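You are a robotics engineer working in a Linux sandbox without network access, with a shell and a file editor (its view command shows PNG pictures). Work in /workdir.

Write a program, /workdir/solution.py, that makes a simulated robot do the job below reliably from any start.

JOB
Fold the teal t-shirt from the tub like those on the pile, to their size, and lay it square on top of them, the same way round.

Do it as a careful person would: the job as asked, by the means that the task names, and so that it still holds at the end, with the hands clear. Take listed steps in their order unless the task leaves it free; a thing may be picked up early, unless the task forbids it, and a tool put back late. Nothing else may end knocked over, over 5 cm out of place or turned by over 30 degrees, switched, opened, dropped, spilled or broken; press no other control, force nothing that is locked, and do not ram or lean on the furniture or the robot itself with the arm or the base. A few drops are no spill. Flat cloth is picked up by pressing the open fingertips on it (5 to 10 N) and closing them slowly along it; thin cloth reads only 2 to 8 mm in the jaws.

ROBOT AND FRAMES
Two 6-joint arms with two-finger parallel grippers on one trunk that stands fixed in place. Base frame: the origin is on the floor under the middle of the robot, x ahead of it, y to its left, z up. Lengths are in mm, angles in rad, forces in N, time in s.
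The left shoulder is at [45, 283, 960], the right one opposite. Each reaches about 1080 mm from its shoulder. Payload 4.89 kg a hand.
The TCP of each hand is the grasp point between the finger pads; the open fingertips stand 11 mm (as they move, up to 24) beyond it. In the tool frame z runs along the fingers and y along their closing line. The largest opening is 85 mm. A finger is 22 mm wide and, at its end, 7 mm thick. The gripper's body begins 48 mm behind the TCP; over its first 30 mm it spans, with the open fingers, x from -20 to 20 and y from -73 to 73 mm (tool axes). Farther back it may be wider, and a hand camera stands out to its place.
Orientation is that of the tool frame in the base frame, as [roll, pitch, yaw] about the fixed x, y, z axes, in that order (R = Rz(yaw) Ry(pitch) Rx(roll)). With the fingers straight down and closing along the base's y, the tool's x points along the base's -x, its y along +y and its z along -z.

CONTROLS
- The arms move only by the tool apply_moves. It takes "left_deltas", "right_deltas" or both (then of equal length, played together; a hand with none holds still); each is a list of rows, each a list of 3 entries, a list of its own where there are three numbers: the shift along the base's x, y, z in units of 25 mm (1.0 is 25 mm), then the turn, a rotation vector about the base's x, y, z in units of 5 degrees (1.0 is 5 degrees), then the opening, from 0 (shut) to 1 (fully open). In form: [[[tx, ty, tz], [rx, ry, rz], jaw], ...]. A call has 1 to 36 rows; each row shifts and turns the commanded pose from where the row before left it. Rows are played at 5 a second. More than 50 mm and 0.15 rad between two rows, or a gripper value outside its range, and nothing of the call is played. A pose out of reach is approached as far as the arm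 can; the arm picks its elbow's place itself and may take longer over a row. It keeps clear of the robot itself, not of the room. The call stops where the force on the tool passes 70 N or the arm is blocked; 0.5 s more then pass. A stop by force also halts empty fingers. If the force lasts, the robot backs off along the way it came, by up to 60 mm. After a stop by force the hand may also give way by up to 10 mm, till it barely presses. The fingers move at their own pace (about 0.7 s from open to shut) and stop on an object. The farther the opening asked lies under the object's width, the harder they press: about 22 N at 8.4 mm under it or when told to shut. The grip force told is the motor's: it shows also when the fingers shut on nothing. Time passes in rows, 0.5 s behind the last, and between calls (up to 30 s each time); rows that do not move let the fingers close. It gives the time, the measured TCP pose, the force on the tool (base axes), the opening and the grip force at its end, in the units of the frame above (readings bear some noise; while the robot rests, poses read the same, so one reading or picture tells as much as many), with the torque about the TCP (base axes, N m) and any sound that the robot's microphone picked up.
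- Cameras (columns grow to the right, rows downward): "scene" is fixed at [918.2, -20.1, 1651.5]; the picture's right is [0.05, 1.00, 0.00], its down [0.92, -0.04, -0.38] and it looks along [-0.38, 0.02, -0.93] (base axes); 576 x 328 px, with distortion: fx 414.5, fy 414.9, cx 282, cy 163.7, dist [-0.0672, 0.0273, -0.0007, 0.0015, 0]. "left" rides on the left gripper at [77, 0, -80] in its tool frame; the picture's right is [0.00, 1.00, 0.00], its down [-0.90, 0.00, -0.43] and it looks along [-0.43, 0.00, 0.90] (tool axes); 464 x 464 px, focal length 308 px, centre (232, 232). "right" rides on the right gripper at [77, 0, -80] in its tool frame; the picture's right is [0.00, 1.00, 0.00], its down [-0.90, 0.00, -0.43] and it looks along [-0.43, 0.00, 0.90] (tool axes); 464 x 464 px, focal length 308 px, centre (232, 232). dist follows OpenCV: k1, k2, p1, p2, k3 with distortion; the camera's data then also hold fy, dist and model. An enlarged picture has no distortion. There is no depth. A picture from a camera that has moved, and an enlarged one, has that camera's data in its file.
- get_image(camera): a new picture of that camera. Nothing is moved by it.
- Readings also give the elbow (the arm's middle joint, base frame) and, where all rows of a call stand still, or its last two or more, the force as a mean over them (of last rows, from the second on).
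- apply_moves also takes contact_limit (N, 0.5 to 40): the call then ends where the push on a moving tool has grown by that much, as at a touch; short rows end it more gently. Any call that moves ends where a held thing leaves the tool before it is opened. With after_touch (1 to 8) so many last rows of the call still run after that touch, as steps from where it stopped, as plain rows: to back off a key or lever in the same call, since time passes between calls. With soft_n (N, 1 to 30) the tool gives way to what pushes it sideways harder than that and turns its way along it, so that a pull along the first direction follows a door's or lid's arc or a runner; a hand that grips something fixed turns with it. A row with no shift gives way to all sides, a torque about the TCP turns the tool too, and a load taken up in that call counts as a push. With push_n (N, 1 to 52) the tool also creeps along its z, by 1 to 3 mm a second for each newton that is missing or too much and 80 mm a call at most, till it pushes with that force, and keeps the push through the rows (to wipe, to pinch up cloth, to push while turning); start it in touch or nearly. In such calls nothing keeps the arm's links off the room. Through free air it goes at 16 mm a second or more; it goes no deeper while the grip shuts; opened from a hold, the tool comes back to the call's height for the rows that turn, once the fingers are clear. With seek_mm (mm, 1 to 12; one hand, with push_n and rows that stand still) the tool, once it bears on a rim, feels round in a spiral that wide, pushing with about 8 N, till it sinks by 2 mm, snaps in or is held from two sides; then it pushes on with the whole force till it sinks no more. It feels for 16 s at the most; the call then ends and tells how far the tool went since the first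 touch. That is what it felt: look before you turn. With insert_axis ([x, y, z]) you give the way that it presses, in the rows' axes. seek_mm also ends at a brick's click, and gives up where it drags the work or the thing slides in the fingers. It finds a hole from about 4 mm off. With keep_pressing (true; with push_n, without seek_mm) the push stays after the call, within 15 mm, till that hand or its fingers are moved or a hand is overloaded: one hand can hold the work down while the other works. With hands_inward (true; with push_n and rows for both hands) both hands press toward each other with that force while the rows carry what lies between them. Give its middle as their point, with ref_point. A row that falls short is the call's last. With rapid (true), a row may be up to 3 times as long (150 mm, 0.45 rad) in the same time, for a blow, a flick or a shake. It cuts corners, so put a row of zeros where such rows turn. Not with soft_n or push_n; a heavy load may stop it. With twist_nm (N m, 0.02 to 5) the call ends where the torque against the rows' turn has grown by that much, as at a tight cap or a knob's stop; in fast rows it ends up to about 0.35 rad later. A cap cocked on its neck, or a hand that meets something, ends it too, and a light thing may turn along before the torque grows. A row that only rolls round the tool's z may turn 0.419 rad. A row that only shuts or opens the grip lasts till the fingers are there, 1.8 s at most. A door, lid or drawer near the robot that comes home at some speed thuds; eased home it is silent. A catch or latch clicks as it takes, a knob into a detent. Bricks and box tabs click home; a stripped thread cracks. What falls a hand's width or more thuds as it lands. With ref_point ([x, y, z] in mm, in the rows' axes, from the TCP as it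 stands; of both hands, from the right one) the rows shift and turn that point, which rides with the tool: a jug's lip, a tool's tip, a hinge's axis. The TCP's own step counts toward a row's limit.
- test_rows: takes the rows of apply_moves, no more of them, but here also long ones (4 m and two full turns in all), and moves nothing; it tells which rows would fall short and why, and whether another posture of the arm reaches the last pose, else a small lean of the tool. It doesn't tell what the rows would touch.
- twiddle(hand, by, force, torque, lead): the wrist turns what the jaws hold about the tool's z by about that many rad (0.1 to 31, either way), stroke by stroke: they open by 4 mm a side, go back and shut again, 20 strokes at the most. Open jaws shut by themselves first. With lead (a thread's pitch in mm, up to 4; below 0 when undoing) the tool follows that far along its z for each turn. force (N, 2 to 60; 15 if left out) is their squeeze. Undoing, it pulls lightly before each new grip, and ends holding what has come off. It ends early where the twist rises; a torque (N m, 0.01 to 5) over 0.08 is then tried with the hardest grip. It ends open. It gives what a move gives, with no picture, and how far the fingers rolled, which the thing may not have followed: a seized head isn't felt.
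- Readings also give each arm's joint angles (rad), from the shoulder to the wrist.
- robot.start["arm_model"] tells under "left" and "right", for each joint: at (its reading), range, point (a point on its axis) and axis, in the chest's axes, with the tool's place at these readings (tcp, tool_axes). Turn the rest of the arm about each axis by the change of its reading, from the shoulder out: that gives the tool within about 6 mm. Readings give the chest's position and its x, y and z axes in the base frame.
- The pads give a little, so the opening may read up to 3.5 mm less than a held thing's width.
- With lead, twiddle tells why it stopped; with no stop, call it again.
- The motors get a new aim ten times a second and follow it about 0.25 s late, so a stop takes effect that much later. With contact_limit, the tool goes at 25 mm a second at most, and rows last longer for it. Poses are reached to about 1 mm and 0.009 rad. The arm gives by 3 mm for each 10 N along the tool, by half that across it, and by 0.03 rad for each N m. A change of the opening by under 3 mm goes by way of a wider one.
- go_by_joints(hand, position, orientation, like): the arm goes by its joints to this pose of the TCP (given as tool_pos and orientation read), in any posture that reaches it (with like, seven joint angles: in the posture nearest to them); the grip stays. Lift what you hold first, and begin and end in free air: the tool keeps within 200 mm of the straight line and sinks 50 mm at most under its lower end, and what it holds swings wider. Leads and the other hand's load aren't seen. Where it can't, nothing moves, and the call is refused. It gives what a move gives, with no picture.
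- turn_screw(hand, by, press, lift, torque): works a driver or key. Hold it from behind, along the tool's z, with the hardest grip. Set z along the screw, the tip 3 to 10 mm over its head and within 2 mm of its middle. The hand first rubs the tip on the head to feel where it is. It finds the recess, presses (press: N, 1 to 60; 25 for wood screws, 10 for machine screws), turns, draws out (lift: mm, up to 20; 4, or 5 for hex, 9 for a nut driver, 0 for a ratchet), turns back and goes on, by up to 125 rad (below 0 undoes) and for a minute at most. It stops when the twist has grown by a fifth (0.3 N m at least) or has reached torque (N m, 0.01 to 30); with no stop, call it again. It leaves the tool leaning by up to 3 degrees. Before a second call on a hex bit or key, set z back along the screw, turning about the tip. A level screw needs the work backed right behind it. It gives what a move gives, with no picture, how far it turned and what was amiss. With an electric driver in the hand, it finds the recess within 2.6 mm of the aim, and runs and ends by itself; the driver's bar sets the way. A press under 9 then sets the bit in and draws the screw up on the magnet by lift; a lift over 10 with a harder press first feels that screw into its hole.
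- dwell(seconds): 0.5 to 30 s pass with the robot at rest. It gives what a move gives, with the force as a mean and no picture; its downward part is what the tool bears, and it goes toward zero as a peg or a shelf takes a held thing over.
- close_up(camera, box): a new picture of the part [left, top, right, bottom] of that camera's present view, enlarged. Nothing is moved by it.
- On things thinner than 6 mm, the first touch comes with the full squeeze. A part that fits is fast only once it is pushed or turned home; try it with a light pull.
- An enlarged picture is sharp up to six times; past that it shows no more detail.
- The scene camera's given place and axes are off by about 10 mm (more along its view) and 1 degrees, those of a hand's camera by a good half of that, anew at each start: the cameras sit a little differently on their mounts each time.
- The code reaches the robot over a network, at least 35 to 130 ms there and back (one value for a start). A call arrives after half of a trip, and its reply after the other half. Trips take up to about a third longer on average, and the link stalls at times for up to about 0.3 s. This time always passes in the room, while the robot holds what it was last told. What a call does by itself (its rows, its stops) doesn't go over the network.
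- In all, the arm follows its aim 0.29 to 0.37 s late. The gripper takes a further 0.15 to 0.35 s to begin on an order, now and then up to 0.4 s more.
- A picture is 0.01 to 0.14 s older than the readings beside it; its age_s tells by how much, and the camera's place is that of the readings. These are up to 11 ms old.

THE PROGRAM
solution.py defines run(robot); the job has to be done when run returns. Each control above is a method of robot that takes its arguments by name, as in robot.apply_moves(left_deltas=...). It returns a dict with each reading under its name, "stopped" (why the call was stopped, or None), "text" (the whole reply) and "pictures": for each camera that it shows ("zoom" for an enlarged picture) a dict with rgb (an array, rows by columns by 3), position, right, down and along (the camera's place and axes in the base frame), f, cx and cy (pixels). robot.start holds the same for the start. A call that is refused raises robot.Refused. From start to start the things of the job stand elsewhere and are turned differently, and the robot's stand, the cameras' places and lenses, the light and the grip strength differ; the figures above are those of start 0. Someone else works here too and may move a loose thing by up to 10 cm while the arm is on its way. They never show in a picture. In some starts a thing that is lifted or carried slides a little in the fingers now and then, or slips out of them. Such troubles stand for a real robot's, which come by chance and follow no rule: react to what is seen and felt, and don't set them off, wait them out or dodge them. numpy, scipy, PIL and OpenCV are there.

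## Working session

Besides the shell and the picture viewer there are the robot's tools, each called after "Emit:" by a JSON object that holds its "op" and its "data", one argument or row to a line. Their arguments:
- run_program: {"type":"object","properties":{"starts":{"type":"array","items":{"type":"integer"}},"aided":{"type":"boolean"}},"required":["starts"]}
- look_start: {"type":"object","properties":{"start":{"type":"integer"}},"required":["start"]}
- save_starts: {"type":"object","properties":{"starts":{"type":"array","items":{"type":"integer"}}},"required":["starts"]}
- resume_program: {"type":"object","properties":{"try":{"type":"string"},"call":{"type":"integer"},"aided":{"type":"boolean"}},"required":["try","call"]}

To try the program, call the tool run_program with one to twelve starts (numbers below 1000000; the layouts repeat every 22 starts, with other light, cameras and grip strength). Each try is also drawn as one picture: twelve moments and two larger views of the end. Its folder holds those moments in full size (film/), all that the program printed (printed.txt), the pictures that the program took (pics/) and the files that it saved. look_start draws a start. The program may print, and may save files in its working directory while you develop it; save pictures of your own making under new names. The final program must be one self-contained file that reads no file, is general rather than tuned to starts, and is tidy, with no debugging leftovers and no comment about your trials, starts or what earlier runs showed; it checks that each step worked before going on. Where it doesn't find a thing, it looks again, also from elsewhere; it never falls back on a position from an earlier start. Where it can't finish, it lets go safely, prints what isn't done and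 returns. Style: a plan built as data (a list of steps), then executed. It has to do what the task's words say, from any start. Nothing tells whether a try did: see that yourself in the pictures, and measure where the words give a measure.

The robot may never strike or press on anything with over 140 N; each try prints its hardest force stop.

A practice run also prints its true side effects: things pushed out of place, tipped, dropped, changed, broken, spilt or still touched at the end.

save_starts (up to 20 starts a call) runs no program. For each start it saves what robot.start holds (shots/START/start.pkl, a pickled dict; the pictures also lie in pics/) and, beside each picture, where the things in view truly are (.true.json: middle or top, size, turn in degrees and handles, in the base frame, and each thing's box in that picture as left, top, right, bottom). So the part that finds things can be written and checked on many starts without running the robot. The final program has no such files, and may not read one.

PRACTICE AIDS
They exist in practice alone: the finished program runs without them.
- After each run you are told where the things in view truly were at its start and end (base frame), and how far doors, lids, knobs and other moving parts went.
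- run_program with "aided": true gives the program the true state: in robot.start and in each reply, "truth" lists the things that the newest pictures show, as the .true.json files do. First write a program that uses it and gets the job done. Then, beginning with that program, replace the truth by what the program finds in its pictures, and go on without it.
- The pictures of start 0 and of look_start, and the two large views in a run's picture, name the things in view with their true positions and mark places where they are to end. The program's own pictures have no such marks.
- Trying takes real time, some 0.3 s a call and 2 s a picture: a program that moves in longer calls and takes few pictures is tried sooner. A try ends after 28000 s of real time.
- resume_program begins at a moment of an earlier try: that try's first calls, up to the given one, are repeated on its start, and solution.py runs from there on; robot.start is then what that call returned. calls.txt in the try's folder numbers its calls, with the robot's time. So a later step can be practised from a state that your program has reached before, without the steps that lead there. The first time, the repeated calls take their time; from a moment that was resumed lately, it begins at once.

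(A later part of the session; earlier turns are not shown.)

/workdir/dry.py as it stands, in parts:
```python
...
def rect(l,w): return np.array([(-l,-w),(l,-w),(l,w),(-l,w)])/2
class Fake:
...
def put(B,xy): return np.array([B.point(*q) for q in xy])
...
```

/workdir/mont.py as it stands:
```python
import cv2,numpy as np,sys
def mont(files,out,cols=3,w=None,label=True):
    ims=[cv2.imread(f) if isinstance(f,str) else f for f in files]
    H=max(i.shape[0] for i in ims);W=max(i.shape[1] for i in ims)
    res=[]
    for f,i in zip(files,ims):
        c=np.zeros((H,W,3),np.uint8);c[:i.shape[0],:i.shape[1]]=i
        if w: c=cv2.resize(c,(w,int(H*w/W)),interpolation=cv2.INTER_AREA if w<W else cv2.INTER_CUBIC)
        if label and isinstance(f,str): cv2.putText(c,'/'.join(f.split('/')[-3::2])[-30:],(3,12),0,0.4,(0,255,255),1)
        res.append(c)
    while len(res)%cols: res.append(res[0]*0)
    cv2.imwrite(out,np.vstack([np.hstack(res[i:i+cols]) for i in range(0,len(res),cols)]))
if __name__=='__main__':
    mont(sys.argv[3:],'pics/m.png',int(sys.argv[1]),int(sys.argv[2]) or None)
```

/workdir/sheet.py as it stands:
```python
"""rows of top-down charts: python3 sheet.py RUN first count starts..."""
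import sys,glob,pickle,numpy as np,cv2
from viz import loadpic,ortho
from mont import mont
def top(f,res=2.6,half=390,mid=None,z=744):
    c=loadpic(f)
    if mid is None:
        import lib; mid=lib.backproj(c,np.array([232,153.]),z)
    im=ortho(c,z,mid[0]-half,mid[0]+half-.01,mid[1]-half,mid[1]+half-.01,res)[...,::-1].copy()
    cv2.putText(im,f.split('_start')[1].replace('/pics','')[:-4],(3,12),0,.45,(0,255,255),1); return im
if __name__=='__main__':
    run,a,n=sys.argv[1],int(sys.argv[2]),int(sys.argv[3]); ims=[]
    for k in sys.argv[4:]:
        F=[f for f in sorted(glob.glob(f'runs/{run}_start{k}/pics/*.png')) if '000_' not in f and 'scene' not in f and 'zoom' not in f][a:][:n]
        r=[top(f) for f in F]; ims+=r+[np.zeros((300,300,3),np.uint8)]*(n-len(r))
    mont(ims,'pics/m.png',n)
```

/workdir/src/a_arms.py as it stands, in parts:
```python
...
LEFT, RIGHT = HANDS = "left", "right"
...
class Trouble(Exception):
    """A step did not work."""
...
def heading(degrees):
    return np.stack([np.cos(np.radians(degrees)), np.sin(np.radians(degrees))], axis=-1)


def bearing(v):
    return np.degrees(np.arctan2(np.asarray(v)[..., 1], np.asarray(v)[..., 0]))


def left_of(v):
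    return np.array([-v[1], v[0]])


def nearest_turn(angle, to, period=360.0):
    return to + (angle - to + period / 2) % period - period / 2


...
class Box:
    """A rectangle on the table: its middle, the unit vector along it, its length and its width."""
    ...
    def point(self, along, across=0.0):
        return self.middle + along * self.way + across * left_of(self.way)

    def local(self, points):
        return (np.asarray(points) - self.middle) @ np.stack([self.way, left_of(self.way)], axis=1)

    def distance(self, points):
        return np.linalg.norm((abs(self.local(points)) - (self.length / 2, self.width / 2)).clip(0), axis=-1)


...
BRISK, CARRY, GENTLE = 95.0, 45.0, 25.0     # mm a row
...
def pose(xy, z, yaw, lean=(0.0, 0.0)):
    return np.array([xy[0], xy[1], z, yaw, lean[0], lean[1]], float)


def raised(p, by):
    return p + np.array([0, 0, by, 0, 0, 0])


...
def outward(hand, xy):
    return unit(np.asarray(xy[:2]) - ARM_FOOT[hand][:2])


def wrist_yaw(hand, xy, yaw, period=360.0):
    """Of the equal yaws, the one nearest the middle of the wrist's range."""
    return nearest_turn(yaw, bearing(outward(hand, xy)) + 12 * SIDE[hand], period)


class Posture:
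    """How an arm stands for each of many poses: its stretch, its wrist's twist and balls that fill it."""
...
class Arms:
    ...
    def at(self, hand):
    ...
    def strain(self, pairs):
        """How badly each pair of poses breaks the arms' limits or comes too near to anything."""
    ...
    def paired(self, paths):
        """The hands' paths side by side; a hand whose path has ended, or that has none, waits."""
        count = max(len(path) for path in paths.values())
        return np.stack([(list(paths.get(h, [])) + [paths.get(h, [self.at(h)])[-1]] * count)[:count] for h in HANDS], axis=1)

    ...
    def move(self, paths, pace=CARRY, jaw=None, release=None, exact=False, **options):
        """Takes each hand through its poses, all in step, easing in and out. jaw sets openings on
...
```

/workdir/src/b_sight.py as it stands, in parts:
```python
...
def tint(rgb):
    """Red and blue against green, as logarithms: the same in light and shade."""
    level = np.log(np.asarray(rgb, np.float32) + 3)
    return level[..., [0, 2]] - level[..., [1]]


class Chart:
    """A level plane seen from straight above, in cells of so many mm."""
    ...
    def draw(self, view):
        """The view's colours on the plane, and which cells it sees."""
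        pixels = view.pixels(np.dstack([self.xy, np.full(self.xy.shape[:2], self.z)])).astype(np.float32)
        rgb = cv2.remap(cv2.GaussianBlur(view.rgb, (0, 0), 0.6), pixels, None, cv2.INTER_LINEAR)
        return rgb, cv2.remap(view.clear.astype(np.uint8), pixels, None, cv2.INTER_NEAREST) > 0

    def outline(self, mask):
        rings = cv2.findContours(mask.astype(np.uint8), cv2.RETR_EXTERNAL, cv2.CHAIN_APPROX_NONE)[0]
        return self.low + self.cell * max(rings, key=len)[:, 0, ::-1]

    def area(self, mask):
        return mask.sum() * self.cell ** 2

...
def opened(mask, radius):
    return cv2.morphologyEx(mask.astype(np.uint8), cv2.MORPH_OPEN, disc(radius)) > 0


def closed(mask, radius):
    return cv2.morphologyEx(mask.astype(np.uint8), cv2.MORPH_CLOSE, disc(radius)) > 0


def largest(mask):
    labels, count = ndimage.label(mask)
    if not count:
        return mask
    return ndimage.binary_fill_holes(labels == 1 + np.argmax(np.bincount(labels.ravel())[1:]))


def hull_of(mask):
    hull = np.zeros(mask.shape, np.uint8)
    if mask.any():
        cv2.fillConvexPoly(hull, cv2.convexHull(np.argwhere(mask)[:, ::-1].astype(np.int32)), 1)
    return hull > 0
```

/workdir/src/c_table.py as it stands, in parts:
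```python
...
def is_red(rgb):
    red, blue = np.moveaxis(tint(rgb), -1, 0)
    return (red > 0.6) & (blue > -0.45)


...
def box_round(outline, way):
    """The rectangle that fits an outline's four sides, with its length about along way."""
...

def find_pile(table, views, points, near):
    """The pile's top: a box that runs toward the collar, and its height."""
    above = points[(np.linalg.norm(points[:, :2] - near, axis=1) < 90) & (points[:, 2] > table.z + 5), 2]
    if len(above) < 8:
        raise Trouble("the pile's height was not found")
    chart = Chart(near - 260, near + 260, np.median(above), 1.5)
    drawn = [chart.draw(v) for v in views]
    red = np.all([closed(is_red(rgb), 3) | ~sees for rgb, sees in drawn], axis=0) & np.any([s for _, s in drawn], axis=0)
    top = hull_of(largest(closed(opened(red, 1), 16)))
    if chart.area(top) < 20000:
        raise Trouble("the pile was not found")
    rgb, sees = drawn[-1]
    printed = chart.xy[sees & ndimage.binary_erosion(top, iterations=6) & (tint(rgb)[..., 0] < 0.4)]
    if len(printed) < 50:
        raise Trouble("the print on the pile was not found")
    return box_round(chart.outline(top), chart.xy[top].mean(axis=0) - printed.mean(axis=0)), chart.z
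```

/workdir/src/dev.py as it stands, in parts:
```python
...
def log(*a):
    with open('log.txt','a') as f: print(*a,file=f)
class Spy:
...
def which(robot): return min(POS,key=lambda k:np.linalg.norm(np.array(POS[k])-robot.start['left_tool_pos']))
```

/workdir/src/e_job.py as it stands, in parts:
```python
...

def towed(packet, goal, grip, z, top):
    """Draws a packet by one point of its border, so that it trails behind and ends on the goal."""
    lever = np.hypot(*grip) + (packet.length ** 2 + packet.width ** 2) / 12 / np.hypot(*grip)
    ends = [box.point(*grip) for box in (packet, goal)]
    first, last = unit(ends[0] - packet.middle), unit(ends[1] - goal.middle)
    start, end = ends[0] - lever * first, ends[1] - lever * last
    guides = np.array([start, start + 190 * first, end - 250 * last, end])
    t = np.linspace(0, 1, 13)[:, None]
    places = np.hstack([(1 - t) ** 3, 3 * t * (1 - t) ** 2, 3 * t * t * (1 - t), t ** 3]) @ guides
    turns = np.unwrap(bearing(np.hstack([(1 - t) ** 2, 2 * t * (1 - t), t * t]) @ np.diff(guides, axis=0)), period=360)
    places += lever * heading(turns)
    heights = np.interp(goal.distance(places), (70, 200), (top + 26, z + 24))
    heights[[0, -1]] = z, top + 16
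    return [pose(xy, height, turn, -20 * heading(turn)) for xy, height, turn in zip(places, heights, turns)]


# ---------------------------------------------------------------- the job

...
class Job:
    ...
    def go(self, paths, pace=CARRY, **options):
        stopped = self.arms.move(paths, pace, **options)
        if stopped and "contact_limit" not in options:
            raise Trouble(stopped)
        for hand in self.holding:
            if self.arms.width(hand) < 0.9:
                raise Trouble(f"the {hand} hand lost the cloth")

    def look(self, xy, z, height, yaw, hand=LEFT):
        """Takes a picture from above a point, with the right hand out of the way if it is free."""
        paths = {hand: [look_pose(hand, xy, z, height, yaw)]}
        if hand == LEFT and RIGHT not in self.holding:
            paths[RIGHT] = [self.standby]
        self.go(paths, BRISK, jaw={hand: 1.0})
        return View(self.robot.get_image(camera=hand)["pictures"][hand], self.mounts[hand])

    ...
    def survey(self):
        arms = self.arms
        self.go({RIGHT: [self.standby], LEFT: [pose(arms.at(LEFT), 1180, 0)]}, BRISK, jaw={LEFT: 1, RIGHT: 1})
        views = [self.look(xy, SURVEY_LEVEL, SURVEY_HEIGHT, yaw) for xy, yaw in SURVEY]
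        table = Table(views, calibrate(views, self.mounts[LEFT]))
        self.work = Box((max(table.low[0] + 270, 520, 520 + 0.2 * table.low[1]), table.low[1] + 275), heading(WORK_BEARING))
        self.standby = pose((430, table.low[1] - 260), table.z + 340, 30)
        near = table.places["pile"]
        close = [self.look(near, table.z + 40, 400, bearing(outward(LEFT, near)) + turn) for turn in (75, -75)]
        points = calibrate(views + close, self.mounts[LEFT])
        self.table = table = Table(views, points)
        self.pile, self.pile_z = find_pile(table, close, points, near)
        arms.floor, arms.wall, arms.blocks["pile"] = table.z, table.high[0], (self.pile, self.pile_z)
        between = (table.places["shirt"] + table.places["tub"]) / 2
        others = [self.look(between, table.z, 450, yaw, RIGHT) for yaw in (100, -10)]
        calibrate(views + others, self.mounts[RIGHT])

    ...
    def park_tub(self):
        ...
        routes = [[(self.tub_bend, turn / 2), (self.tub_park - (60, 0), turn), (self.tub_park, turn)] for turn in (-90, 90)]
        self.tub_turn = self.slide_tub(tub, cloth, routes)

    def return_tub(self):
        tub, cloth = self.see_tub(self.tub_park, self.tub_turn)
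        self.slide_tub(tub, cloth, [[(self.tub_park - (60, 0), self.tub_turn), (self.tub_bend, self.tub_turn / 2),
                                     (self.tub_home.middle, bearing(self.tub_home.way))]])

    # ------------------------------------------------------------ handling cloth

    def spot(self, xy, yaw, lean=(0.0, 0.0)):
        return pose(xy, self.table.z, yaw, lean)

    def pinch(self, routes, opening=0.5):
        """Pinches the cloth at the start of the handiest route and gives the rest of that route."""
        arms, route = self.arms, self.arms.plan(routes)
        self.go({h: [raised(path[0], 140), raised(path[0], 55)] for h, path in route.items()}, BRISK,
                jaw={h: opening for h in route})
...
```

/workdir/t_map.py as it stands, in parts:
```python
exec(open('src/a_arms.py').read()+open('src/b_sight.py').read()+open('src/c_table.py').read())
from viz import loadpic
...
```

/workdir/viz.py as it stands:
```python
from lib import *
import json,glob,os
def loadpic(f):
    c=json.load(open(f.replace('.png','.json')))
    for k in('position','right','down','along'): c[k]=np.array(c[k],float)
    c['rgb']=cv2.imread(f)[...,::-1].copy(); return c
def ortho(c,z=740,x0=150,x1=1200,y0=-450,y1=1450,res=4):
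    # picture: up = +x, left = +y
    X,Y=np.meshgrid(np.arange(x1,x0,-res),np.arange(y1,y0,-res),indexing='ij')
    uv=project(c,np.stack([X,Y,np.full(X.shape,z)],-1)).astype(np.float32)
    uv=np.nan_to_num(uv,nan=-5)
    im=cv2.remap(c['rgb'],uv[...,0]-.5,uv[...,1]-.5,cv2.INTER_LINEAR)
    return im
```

View /workdir/pics/m.png

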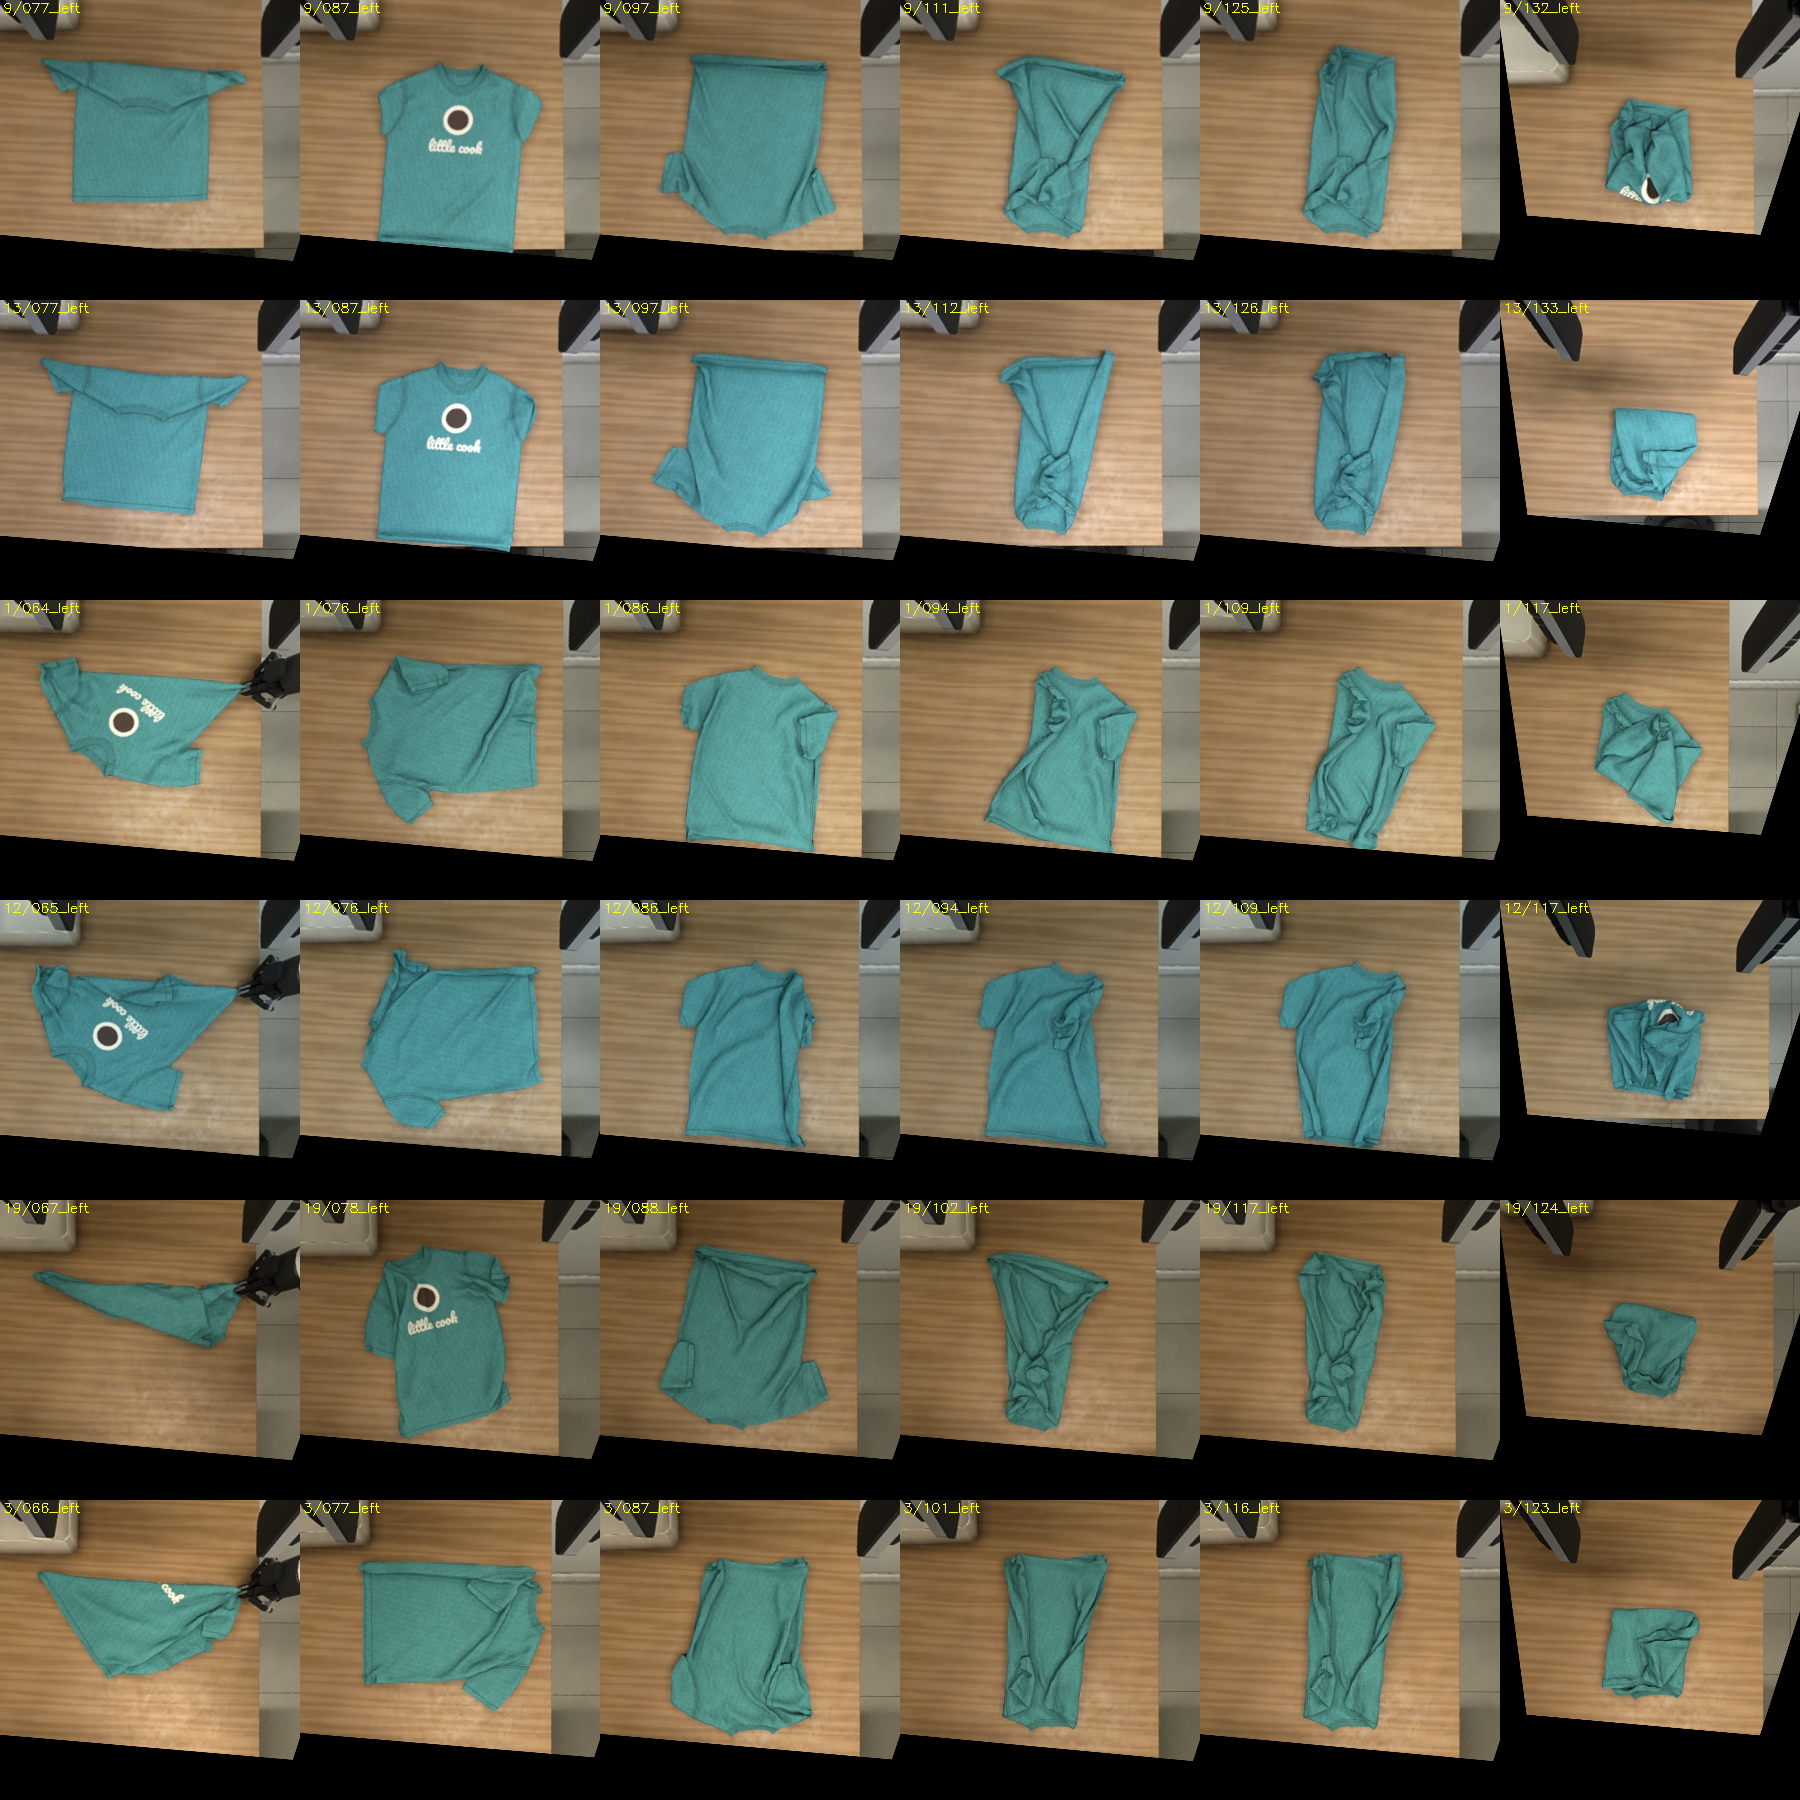

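```bash
cd /workdir; python3 - <<'E'
import glob,numpy as np
from sheet import top
from mont import mont
ims=[top(f'runs/015_start3/pics/{n}_left.png',1.5,340) for n in ('080','091','103','114','123','131')]
ims+=[top(f,1.5,340) for f in [sorted(glob.glob('runs/015_start9/pics/*_left.png'))[i] for i in (12,13)]]
mont(ims,'pics/m.png',4)
E
grep -n "STAGE\|BODY\|centre\|edge" runs/015_start3/log.txt | cut -c1-200; sed -n '/STAGE first/,/STAGE half/p' runs/015_start3/log.txt | cut -c1-220;  sed -n '/STAGE side/,/STAGE flip/p' runs/015_start3/log.txt | cut -c1-220 | head -12
```

```text
31:STAGE shake
58:STAGE apex keep -1
68:BODY score 0.87 W 305 L 462 way -123 area 143388 badge [325.0, 50.0] [[0.19, 4.88, 4.23, 1.47, 0.56, 0.92], [0.24, 2.1, 0.44, 1.06, 0.31, 0.92]]
69:STAGE end
79:BODY score 0.99 W 337 L 356 way -3 area 124496 badge False [[0.19, 0.59, 0.13, 0.79, 0.49, 1.19], [1.0, 1.0, 1.1, 0.13, 0.34, 1.19]]
80:STAGE side
90:BODY score 1.0 W 342 L 464 way 99 area 165244 badge False [[0.18, 0.42, 0.06, 0.55, 0.32, 0.92], [0.25, 0.57, 0.85, 0.69, 0.78, 0.92]]
91:STAGE flip
101:BODY score 1.0 W 326 L 469 way 84 area 159260 badge [327.0, 33.0] [[0.66, 0.82, 0.01, 1.07, 0.29, 0.91], [0.25, 0.32, 0.16, 1.6, 0.58, 0.91]]
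102:centre line [ 559.8398144  -192.04386946] 92.07953719334903
103:STAGE first fold A1
112:edge stray 10.1 bearing 90
113:STAGE second fold
121:STAGE half fold; strip 433 186 85 top 236.2062182756984
129:STAGE tow V3 packet 209 203 -105 [541.48563628 -72.2495607 ]
139:STAGE press
STAGE first fold A1
#89 t=231.6 real=2198 n=7 l=[320,130,820] F=[0,0,-1] w=43.0 r=[404,-155,824] F=[0,1,0] w=42.2  ([[394,-171,744],[697,-192,747],[772,176,764],[312,115,741],[541,260,742]],769,0.89)
#90 t=232.9 real=2203 n=3 l=[322,130,774] F=[0,0,0] w=43.0 r=[404,-155,772] F=[-1,0,0] w=42.2  ([[394,-170,744],[697,-192,747],[772,176,764],[312,116,741],[541,260,742]],769,0.89)
#91 t=237.3 real=2260 n=7 push_n l=[322,129,768] F=[2,0,8] w=3.9 r=[404,-155,766] F=[0,1,7] w=3.2  ([[390,-165,747],[697,-191,746],[773,177,764],[313,129,740],[532,255,742]],771,0.86)
#92 t=245.4 real=2352 n=36 l=[638,159,849] F=[0,0,0] w=3.9 r=[603,-125,800] F=[0,0,-1] w=3.2  ([[584,-125,781],[385,-131,742],[368,201,742],[635,159,813],[570,284,742]],842,0.72)
#93 t=247.2 real=2373 n=6 l=[489,174,776] F=[0,-1,1] w=3.9 r=[535,-119,776] F=[0,0,0] w=3.2  ([[528,-120,751],[385,-131,742],[368,201,742],[506,171,744],[569,286,742]],781,0.64)
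#94 t=249.7 real=2389 n=6 l=[460,176,890] F=[0,0,0] w=34.1 r=[505,-116,892] F=[0,0,-1] w=34.6  ([[536,-132,746],[385,-131,742],[368,201,742],[504,173,746],[569,286,742]],780,0.64)
#95 t=252.0 real=2392 n=7 l=[487,79,1276] F=[0,0,0] w=85.5 r=[429,-458,1104] F=[0,-1,0] w=34.6  ([[536,-132,746],[385,-131,742],[368,201,742],[504,173,746],[569,286,742]],780,0.64)
#96 pic left
edge stray 10.1 bearing 90
STAGE second fold
#97 t=254.3 real=2396 n=7 l=[329,176,817] F=[0,0,1] w=42.7 r=[375,-124,818] F=[-1,0,0] w=42.5  ([[536,-132,746],[385,-131,742],[368,201,742],[504,173,746],[569,286,742]],780,0.64)
#98 t=255.6 real=2400 n=3 l=[326,174,775] F=[0,0,0] w=42.7 r=[374,-122,773] F=[-1,0,-1] w=42.5  ([[536,-132,746],[385,-131,742],[368,201,742],[504,173,746],[569,286,742]],780,0.64)
#99 t=268.5 real=2554 n=7 push_n l=[329,174,767] F=[0,1,7] w=4.0 r=[376,-121,766] F=[-2,1,6] w=3.6  ([[533,-134,746],[378,-119,741],[370,193,742],[504,173,746],[564,286,744]],780,0.63)
#100 t=271.1 real=2591 n=10 l=[530,175,780] F=[0,0,4] w=4.0 r=[486,-119,781] F=[0,0,0] w=3.6  ([[533,-134,746],[472,-120,759],[515,194,748],[510,169,743],[570,289,742]],782,0.45)
#101 t=273.4 real=2613 n=6 l=[562,176,895] F=[0,0,0] w=34.0 r=[517,-120,895] F=[0,0,1] w=33.6  ([[533,-134,746],[480,-122,758],[514,200,755],[506,169,746],[570,289,742]],798,0.46)
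#102 t=275.4 real=2616 n=6 l=[511,77,1180] F=[0,0,0] w=85.3 r=[430,-459,1105] F=[0,-1,0] w=33.6  ([[533,-134,746],[480,-122,758],[514,200,755],[506,169,746],[570,289,742]],798,0.46)
#103 pic left
STAGE half fold; strip 433 186 85 top 236.2062182756984
STAGE side
#71 t=176.5 real=1590 n=8 l=[725,-154,823] F=[0,-1,0] w=42.8 r=[427,-32,822] F=[0,0,0] w=42.4  ([[417,-38,742],[418,287,742],[757,362,745],[715,-171,745],[644,102,746]],765,0.71)
#72 t=177.8 real=1595 n=3 l=[728,-154,773] F=[0,0,0] w=42.8 r=[429,-31,774] F=[0,-1,-1] w=42.4  ([[417,-38,742],[418,287,742],[757,362,745],[715,-171,745],[644,102,746]],765,0.71)
#73 t=186.5 real=1728 n=7 push_n l=[728,-154,764] F=[-1,1,7] w=5.0 r=[430,-31,766] F=[-1,0,8] w=5.1  ([[422,-37,741],[418,287,744],[757,362,745],[730,-166,742],[644,102,746]],770,0.69)
#74 t=191.5 real=1786 n=21 l=[266,208,1236] F=[0,0,-1] w=5.0 r=[237,-112,1237] F=[-1,0,-1] w=4.3  ([[238,-102,1211],[159,-150,945],[262,123,741],[263,184,1227],[205,248,974]],1243,0.13)
#75 t=193.9 real=1816 n=10 contact_limit l=[269,243,1234] F=[-1,-4,-1] w=5.0 r=[234,-147,1236] F=[0,3,-1] w=4.3 stopped in row 5 (left hand): the force on the tool changed  stopped in row 5 (left hand): the force on the 
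#76 t=198.0 real=1861 n=17 l=[742,182,780] F=[-1,-1,1] w=5.0 r=[714,-176,776] F=[0,1,-1] w=4.3  ([[714,-174,749],[422,-206,740],[284,122,741],[742,165,762],[527,265,742]],783,0.9)
#77 t=200.5 real=1885 n=6 l=[743,182,895] F=[1,-1,0] w=33.4 r=[714,-176,892] F=[0,-1,0] w=34.3  ([[725,-164,742],[423,-205,740],[284,122,741],[732,167,768],[528,266,742]],777,0.92)
#78 t=202.8 real=1890 n=8 l=[487,78,1277] F=[0,0,0] w=85.1 r=[430,-461,1102] F=[0,0,0] w=34.3  ([[725,-164,742],[423,-205,740],[284,122,741],[732,167,768],[528,266,742]],777,0.92)
#79 pic left
BODY score 1.0 W 342 L 464 way 99 area 165244 badge False [[0.18, 0.42, 0.06, 0.55, 0.32, 0.92], [0.25, 0.57, 0.85, 0.69, 0.78, 0.92]]
STAGE flip
```

View /workdir/pics/m.png

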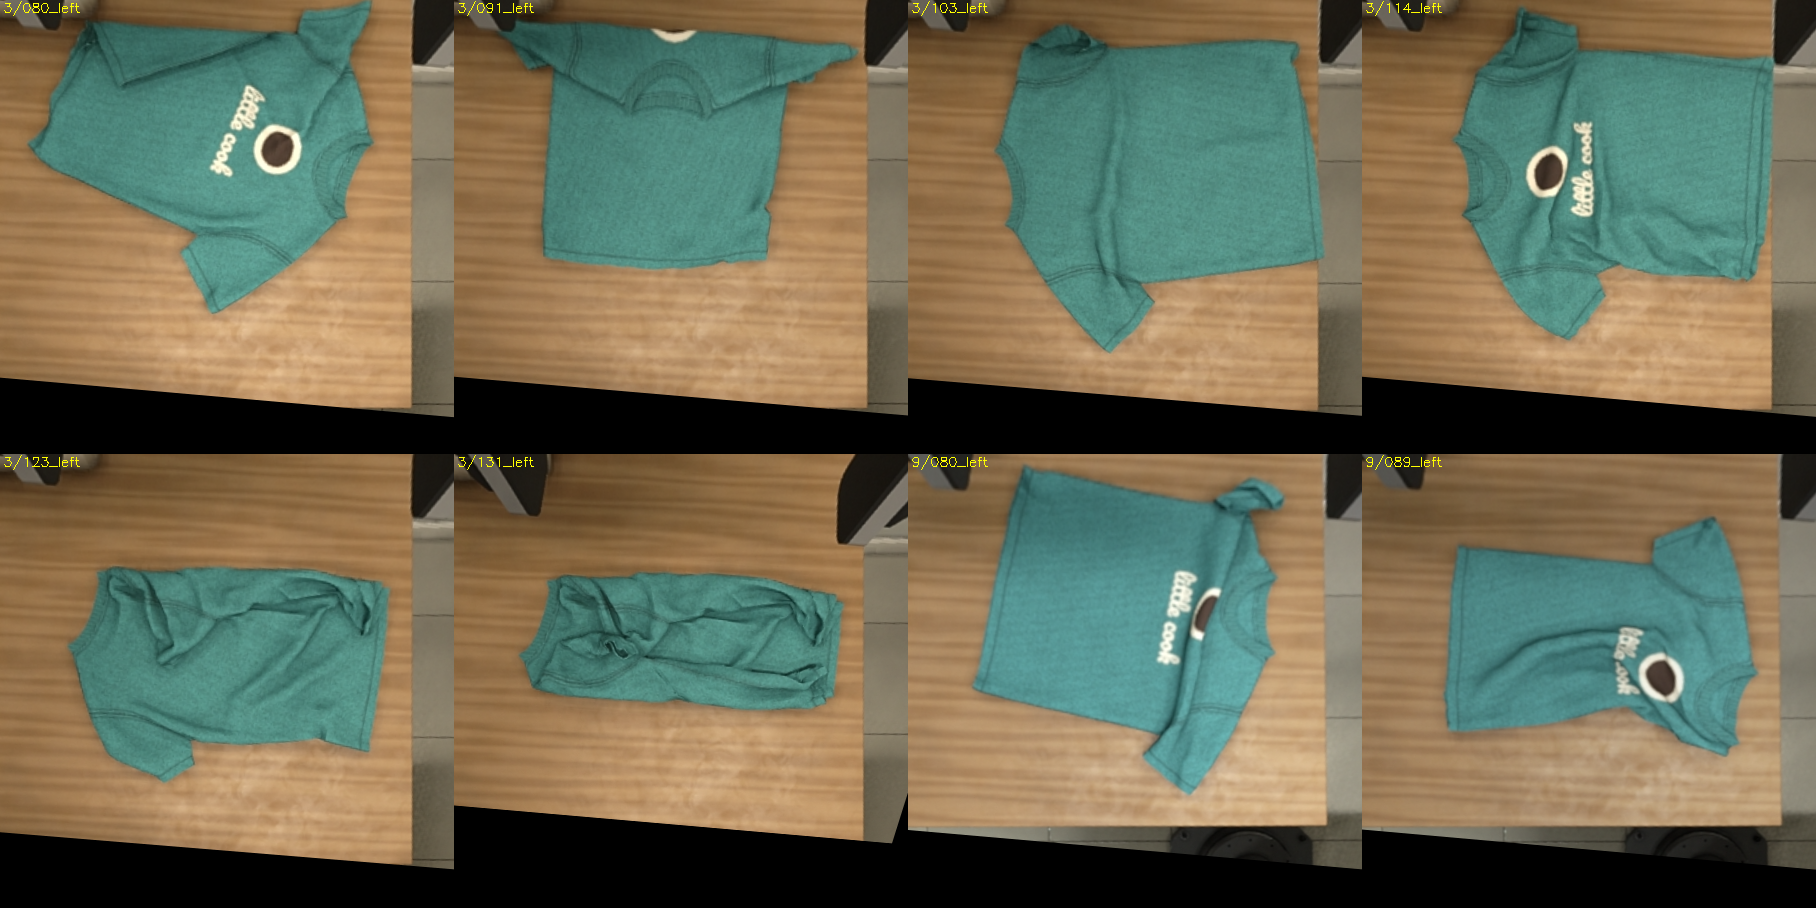

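```bash
cd /workdir; cp -r src src_015; python3 - <<'E'
import re
p='src/c_table.py'; s=open(p).read()
a=s.index('def find_pile')
s=s[:a]+'''def find_pile(view, near, z):
    """The pile's top at its height: a box that runs toward the collar."""
    chart = Chart(near - 300, near + 300, z, 1.5)
    rgb, sees = chart.draw(view)
    top = hull_of(largest(closed(opened(closed(is_red(rgb), 3) & sees, 1), 16)))
    printed = chart.xy[ndimage.binary_erosion(top, iterations=6) & (tint(rgb)[..., 0] < 0.4)]
    if chart.area(top) < 20000 or len(printed) < 50:
        raise Trouble("the pile was not found")
    return box_round(chart.outline(top), chart.xy[top].mean(axis=0) - printed.mean(axis=0))
'''
open(p,'w').write(s)
p='src/e_job.py'; s=open(p).read()
s=s.replace('''        self.pile, self.pile_z = find_pile(table, close, points, near)
''','''        above = points[(np.linalg.norm(points[:, :2] - near, axis=1) < 90) & (points[:, 2] > table.z + 5), 2]
        if len(above) < 8:
            raise Trouble("the pile's height was not found")
        self.pile_z = np.median(above)
        self.pile = find_pile(close[-1], near, self.pile_z)
''')
a=s.index('def towed'); b=s.index('# ---------------------------------------------------------------- the job')
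s=s[:a]+'''def on_an_arc(box, goal):
    """The places of a box that slides to a goal, turning evenly."""
    turn, chord = nearest_turn(bearing(goal.way) - bearing(box.way), 0), goal.middle - box.middle
    return [Box(box.middle + t * chord - np.radians(turn) * t * (1 - t) / 2 * left_of(chord),
                heading(bearing(box.way) + t * turn), box.length, box.width) for t in np.linspace(0, 1, 7)]


'''+s[b:]
s=s.replace('''    # ------------------------------------------------------------ handling cloth
''','''    # ------------------------------------------------------------ the pile

    def see_pile(self):
        near = self.pile.middle
        self.pile = find_pile(self.look(near, self.pile_z, 430, bearing(outward(LEFT, near))), near, self.pile_z)
        self.arms.blocks["pile"] = self.pile, self.pile_z

    def slide_pile(self, goal):
        """Pushes the pile to a goal with the open fingers, low against one of its sides."""
        arms, boxes, options = self.arms, on_an_arc(self.pile, goal), []
        side = -np.sign(self.pile.local(goal.middle)[1])
        leans = np.radians(np.arange(14, -32, -3))
        for half in (-90, 90):
            turn = bearing(boxes[3].way)
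            yaw, path, cost = wrist_yaw(LEFT, boxes[3].middle, turn + half) - turn, [], 0.0
            for box in boxes:
                arms.blocks["pile"] = box, self.pile_z - 8
                poses = [pose(box.point(0, side * (box.width / 2 + 8 + 40 * max(0, -np.sin(lean)))),
                              self.table.z + 4 - 13 * np.cos(lean) + 11 * abs(np.sin(lean)), bearing(box.way) + yaw,
                              -side * np.degrees(lean) * left_of(box.way)) for lean in leans]
                costs = arms.strain(arms.paired({LEFT: poses})) - leans
                path.append(poses[costs.argmin()])
                cost += costs.min() + abs(Posture(LEFT, path[-1]).twist[0]) / 1000
            options.append((cost, path))
        path = min(options, key=lambda o: o[0])[1]
        before, after = [p + np.r_[side * 28 * left_of(box.way), 0, 0, 0, 0] for p, box in ((path[0], boxes[0]), (path[-1], goal))]
        arms.blocks["pile"] = self.pile, self.pile_z - 8
        self.go({LEFT: [raised(before, 170), raised(before, 70)]}, BRISK, jaw={LEFT: 1.0})
        self.go({LEFT: [before]}, GENTLE, exact=True, contact_limit=6)
        stopped = arms.move({LEFT: path}, GENTLE, exact=True, contact_limit=15)
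        self.pile = boxes[-1]
        arms.blocks["pile"] = self.pile, self.pile_z
        here = arms.at(LEFT) + after - path[-1]
        self.go({LEFT: [here, raised(here, 130)]}, exact=True)
        if stopped:
            raise Trouble("the pile would not slide")

    def pile_station(self, outline):
        """Where the pile is in reach of both hands, clear of an outline."""
        x, turn = max(self.table.low[0] + 150, 440), bearing(self.pile.way)
        for y in np.arange(400, self.pile.middle[1] - 100, 10):
            square = 2 * (bearing(np.array([x, y]) - self.pile.middle) + 90) - turn
            station = Box((x, y), heading(np.clip(-12, square - 20, square + 20)), self.pile.length, self.pile.width)
            if station.distance(outline).min() > 22 and y > outline[:, 1].mean():
                return station
        return self.pile

    # ------------------------------------------------------------ handling cloth
''')
open(p,'w').write(s)
E
cat > src/x_push.py <<'E'

def run(robot):
    k=which(robot); robot=Spy(robot); j=Job(robot)
    def tell(w): log(w,np.round(j.pile.middle),round(bearing(j.pile.way),1),round(j.pile.length),round(j.pile.width))
    try:
        j.survey(); j.park_tub(); tell('PILE survey'); j.see_pile(); tell('PILE home'); home=j.pile
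        y=max(j.table.low[1]+265,330); B=Box((j.work.middle[0],y-113),(0,1))
        st=j.pile_station(np.array([B.point(a,b) for a in(-113,0,113) for b in np.linspace(-101,101,9)]))
        j.slide_pile(st); tell('PILE wanted'); j.see_pile(); tell('PILE station')
        j.look(j.pile.middle+(0,150),j.pile_z,260,-90)
        j.slide_pile(home); tell('PILE wanted'); j.see_pile(); tell('PILE back')
        j.look(j.pile.middle-(0,150),j.pile_z,260,90)
    except Exception: log(traceback.format_exc())
E
./mk.sh a_arms.py b_sight.py c_table.py d_cloth.py e_job.py dev.py x_push.py
python3 - <<'E'
import dry,numpy as np,inspect
S=dry.S
def script(s,stack):
    j=[f.frame.f_locals['self'] for f in stack if isinstance(f.frame.f_locals.get('self'),S.Job)][0]
    if any(f.function=='see_tub' for f in stack): return [(dry.put(s.tub,dry.rect(240,190)),810,(230,230,230))]
    return [(dry.put(j.pile,dry.rect(227,202)),776,(200,50,50)),(dry.put(S.Box(j.pile.point(-40),j.pile.way),dry.rect(60,60)),776,(230,230,220))]
S.log=lambda *a: print(*a) if not str(a[0]).startswith('#') else None
for k in (1,7,8,19,13):
    f=dry.Fake(k,script); f.stage=''; print('---',k); S.run(f)
E
```

```text
--- 1
PILE survey [492. 838.] 26.8 227 201
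PILE home [492. 842.] 27.0 228 204
PILE wanted [440. 490.] -24.0 228 204
PILE station [443. 493.] -23.8 229 203
PILE wanted [492. 842.] 27.0 229 203
PILE back [493. 847.] 27.2 228 204
--- 7
PILE survey [ 520. 1123.] 7.9 227 202
PILE home [ 521. 1129.] 7.9 232 208
PILE wanted [490. 570.] -12.0 232 208
PILE station [494. 574.] -12.2 232 207
PILE wanted [ 521. 1129.] 7.9 232 207
PILE back [ 522. 1135.] 7.7 232 207
--- 8
PILE survey [ 435. 1131.] -8.2 225 203
PILE home [ 430. 1136.] -7.9 231 207
PILE wanted [440. 560.] -10.1 231 207
PILE station [439. 567.] -9.7 230 206
PILE wanted [ 430. 1136.] -7.9 230 206
PILE back [ 424. 1140.] -7.4 231 206
--- 19
PILE survey [381. 684.] -14.7 227 203
PILE home [387. 677.] -14.7 233 207
PILE wanted [440. 480.] 24.9 233 207
PILE station [442. 472.] 24.9 234 208
PILE wanted [387. 677.] -14.7 234 208
PILE back [393. 671.] -14.7 233 207
--- 13
PILE survey [583. 839.] 14.3 227 203
PILE home [587. 844.] 14.0 230 205
PILE wanted [490. 500.] -25.6 230 205
PILE station [497. 503.] -25.8 230 205
PILE wanted [587. 844.] 14.0 230 205
PILE back [592. 850.] 13.8 231 205
```

Emit:
{"op": "run_program", "data": {
  "starts": [1,7,8,19,13],
  "aided": true
}}

```text
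start 1: the program ran to its end; ended at 60 s after 32 calls; force stops 0; side effects: ts pile was pushed out of place; ts tub was pushed out of place; picture: runs/016_start1/film.png
truly, at the start (base frame, mm): teal t-shirt middle [772.0, 19.0, 777.0], its own corners (two of the hem, then the upper outer ends) [[745.0, -59.0, 742.0], [747.0, 28.0, 741.0], [875.0, 20.0, 741.0], [687.0, -21.0, 742.0]], the middle of its top edge [855.0, 87.0, 742.0], 16% lying open; washing tub middle [442.0, 89.0, 775.0], turned 10.0 degrees
truly, at the end (base frame, mm): teal t-shirt middle [772.0, 19.0, 777.0], its own corners (two of the hem, then the upper outer ends) [[745.0, -59.0, 742.0], [747.0, 28.0, 741.0], [875.0, 20.0, 741.0], [687.0, -21.0, 742.0]], the middle of its top edge [855.0, 87.0, 742.0], 16% lying open; folded red t-shirt middle [505.0, 695.0, 771.0], turned -78.0 degrees; folded yellow t-shirt middle [517.0, 708.0, 750.0], turned -80.0 degrees; blue straining cloth middle [891.0, 732.0, 755.0], its own corners [[860.0, 808.0, 741.0], [960.0, 775.0, 744.0], [966.0, 603.0, 741.0], [800.0, 758.0, 741.0]], 30% lying open

start 7: the program ran to its end; ended at 99 s after 40 calls; force stops 0; side effects: ts pile was pushed out of place; ts tub was pushed out of place; picture: runs/016_start7/film.png
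truly, at the start (base frame, mm): teal t-shirt middle [866.0, 281.0, 777.0], its own corners (two of the hem, then the upper outer ends) [[836.0, 204.0, 742.0], [842.0, 291.0, 741.0], [969.0, 276.0, 741.0], [779.0, 246.0, 742.0]], the middle of its top edge [952.0, 344.0, 742.0], 16% lying open; washing tub middle [527.0, 326.0, 775.0], turned -27.0 degrees
truly, at the end (base frame, mm): teal t-shirt middle [866.0, 281.0, 777.0], its own corners (two of the hem, then the upper outer ends) [[836.0, 204.0, 742.0], [842.0, 291.0, 741.0], [969.0, 276.0, 741.0], [779.0, 246.0, 742.0]], the middle of its top edge [952.0, 344.0, 742.0], 16% lying open; folded red t-shirt middle [498.0, 624.0, 771.0], turned -101.0 degrees; folded yellow t-shirt middle [506.0, 613.0, 750.0], turned -103.0 degrees

start 8: the program ran to its end; ended at 101 s after 40 calls; force stops 0; side effects: ts pile was pushed out of place; ts tub was pushed out of place; picture: runs/016_start8/film.png
truly, at the start (base frame, mm): teal t-shirt middle [702.0, 300.0, 777.0], its own corners (two of the hem, then the upper outer ends) [[685.0, 219.0, 742.0], [677.0, 307.0, 741.0], [805.0, 313.0, 741.0], [622.0, 252.0, 742.0]], the middle of its top edge [777.0, 376.0, 743.0], 16% lying open; washing tub middle [412.0, 339.0, 775.0], turned -22.0 degrees
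truly, at the end (base frame, mm): teal t-shirt middle [702.0, 300.0, 777.0], its own corners (two of the hem, then the upper outer ends) [[685.0, 219.0, 742.0], [677.0, 307.0, 741.0], [805.0, 313.0, 741.0], [622.0, 252.0, 742.0]], the middle of its top edge [777.0, 376.0, 743.0], 16% lying open; folded red t-shirt middle [417.0, 684.0, 771.0], turned -99.0 degrees; folded yellow t-shirt middle [427.0, 673.0, 750.0], turned -101.0 degrees

start 19: the program ran to its end; ended at 83 s after 40 calls; force stops 0; side effects: ts tub was pushed out of place; ts pile was pushed out of place; picture: runs/016_start19/film.png
truly, at the start (base frame, mm): teal t-shirt middle [737.0, -187.0, 777.0], its own corners (two of the hem, then the upper outer ends) [[734.0, -270.0, 741.0], [711.0, -185.0, 741.0], [835.0, -156.0, 741.0], [667.0, -250.0, 742.0]], the middle of its top edge [796.0, -98.0, 742.0], 16% lying open; washing tub middle [375.0, -73.0, 775.0], turned -36.0 degrees
truly, at the end (base frame, mm): teal t-shirt middle [737.0, -187.0, 777.0], its own corners (two of the hem, then the upper outer ends) [[734.0, -270.0, 741.0], [711.0, -185.0, 741.0], [835.0, -156.0, 741.0], [667.0, -250.0, 742.0]], the middle of its top edge [796.0, -98.0, 742.0], 16% lying open; folded red t-shirt middle [412.0, 516.0, 771.0], turned -72.0 degrees; folded yellow t-shirt middle [424.0, 518.0, 750.0], turned -72.0 degrees

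start 13: the program ran to its end; ended at 99 s after 40 calls; force stops 0; side effects: ts tub was pushed out of place; picture: runs/016_start13/film.png
truly, at the start (base frame, mm): teal t-shirt middle [796.0, 66.0, 777.0], its own corners (two of the hem, then the upper outer ends) [[783.0, -16.0, 741.0], [770.0, 71.0, 741.0], [897.0, 84.0, 741.0], [719.0, 13.0, 742.0]], the middle of its top edge [866.0, 146.0, 742.0], 16% lying open; washing tub middle [574.0, 138.0, 775.0], turned 30.0 degrees
truly, at the end (base frame, mm): teal t-shirt middle [796.0, 66.0, 777.0], its own corners (two of the hem, then the upper outer ends) [[783.0, -16.0, 741.0], [770.0, 71.0, 741.0], [897.0, 84.0, 741.0], [719.0, 13.0, 742.0]], the middle of its top edge [866.0, 146.0, 742.0], 16% lying open; folded red t-shirt middle [565.0, 830.0, 771.0], turned -70.0 degrees; folded yellow t-shirt middle [574.0, 837.0, 750.0], turned -73.0 degrees
```

```bash
cd /workdir; for k in 1 7 8 19 13; do echo "--- $k"; sed -n '/PILE survey/,$p' runs/016_start$k/log.txt | sed 's/(\[\[.*//' | grep -v "^ \|pic" | grep "PILE\|contact\|Trouble" | cut -c1-170; done
```

```text
--- 1
PILE survey [491. 837.] 26.6 227 201
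PILE home [491. 838.] 26.7 229 202
#30 t=50.4 real=68 n=5 contact_limit l=[427,966,762] F=[-1,0,0] w=85.1  
#31 t=57.7 real=83 n=18 contact_limit l=[490,821,761] F=[-1,1,0] w=85.1 stopped in row 8 (left hand): the force on the tool changed  stopped in row 8 (left hand): the for
<run_path>.Trouble: the pile would not slide
--- 7
PILE survey [ 518. 1123.] 8.3 226 202
PILE home [ 518. 1123.] 8.4 226 202
#30 t=55.8 real=72 n=5 contact_limit l=[500,1261,760] F=[0,0,-1] w=85.3  
#31 t=80.0 real=115 n=26 contact_limit l=[519,682,760] F=[-1,1,1] w=85.3  
PILE wanted [495. 570.] -12.0 226 202
PILE station [489. 571.] -15.9 225 200
#38 t=93.5 real=130 n=5 contact_limit l=[448,434,760] F=[0,0,-1] w=85.3  
#39 t=97.6 real=138 n=26 contact_limit l=[471,508,760] F=[0,0,0] w=85.3 stopped in row 5 (left hand): the force on the tool changed  stopped in row 5 (left hand): the for
<run_path>.Trouble: the pile would not slide
--- 8
PILE survey [ 432. 1131.] -8.3 226 202
PILE home [ 433. 1131.] -8.2 226 203
#30 t=55.0 real=76 n=5 contact_limit l=[453,1268,757] F=[0,0,0] w=85.4  
#31 t=79.2 real=125 n=26 contact_limit l=[461,684,759] F=[0,1,0] w=85.4  
PILE wanted [440. 570.] -10.3 226 203
PILE station [408. 578.] -14.6 225 201
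#38 t=92.9 real=141 n=5 contact_limit l=[374,445,756] F=[0,1,0] w=85.4  
#39 t=98.9 real=151 n=26 contact_limit l=[391,568,758] F=[0,1,0] w=85.4 stopped in row 7 (left hand): the force on the tool changed  stopped in row 7 (left hand): the for
<run_path>.Trouble: the pile would not slide
--- 19
PILE survey [381. 683.] -14.8 227 202
PILE home [380. 685.] -14.8 227 203
#30 t=51.7 real=68 n=5 contact_limit l=[418,824,761] F=[-1,0,0] w=85.3  
#31 t=62.4 real=92 n=12 contact_limit l=[387,582,763] F=[-3,4,5] w=85.4  
PILE wanted [440. 480.] 27.3 227 203
PILE station [434. 475.] 23.0 228 203
#38 t=77.3 real=110 n=5 contact_limit l=[491,343,761] F=[1,-1,1] w=85.3  
#39 t=81.4 real=117 n=14 contact_limit l=[445,400,763] F=[0,0,0] w=85.3 stopped in row 5 (left hand): the force on the tool changed  stopped in row 5 (left hand): the for
<run_path>.Trouble: the pile would not slide
--- 13
PILE survey [582. 839.] 14.3 230 204
PILE home [581. 839.] 14.5 230 205
#30 t=51.0 real=76 n=5 contact_limit l=[545,979,756] F=[0,0,0] w=85.3  
#31 t=67.0 real=106 n=17 contact_limit l=[537,604,757] F=[0,0,1] w=85.3  
PILE wanted [490. 500.] -24.7 230 205
PILE station [496. 496.] -28.5 227 204
#38 t=80.4 real=121 n=5 contact_limit l=[428,370,756] F=[0,0,0] w=85.3  
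#39 t=97.3 real=155 n=19 contact_limit l=[608,718,757] F=[0,-1,0] w=85.3 stopped in row 19 (left hand): the force on the tool changed stopped in row 19 (left hand): the f
<run_path>.Trouble: the pile would not slide
```

```bash
cd /workdir; F=""; for k in 7 8 13; do F="$F $(ls runs/016_start$k/pics/*_left.png | tail -5)"; done; python3 mont.py 5 370 $F
```

```text
(no output)
```

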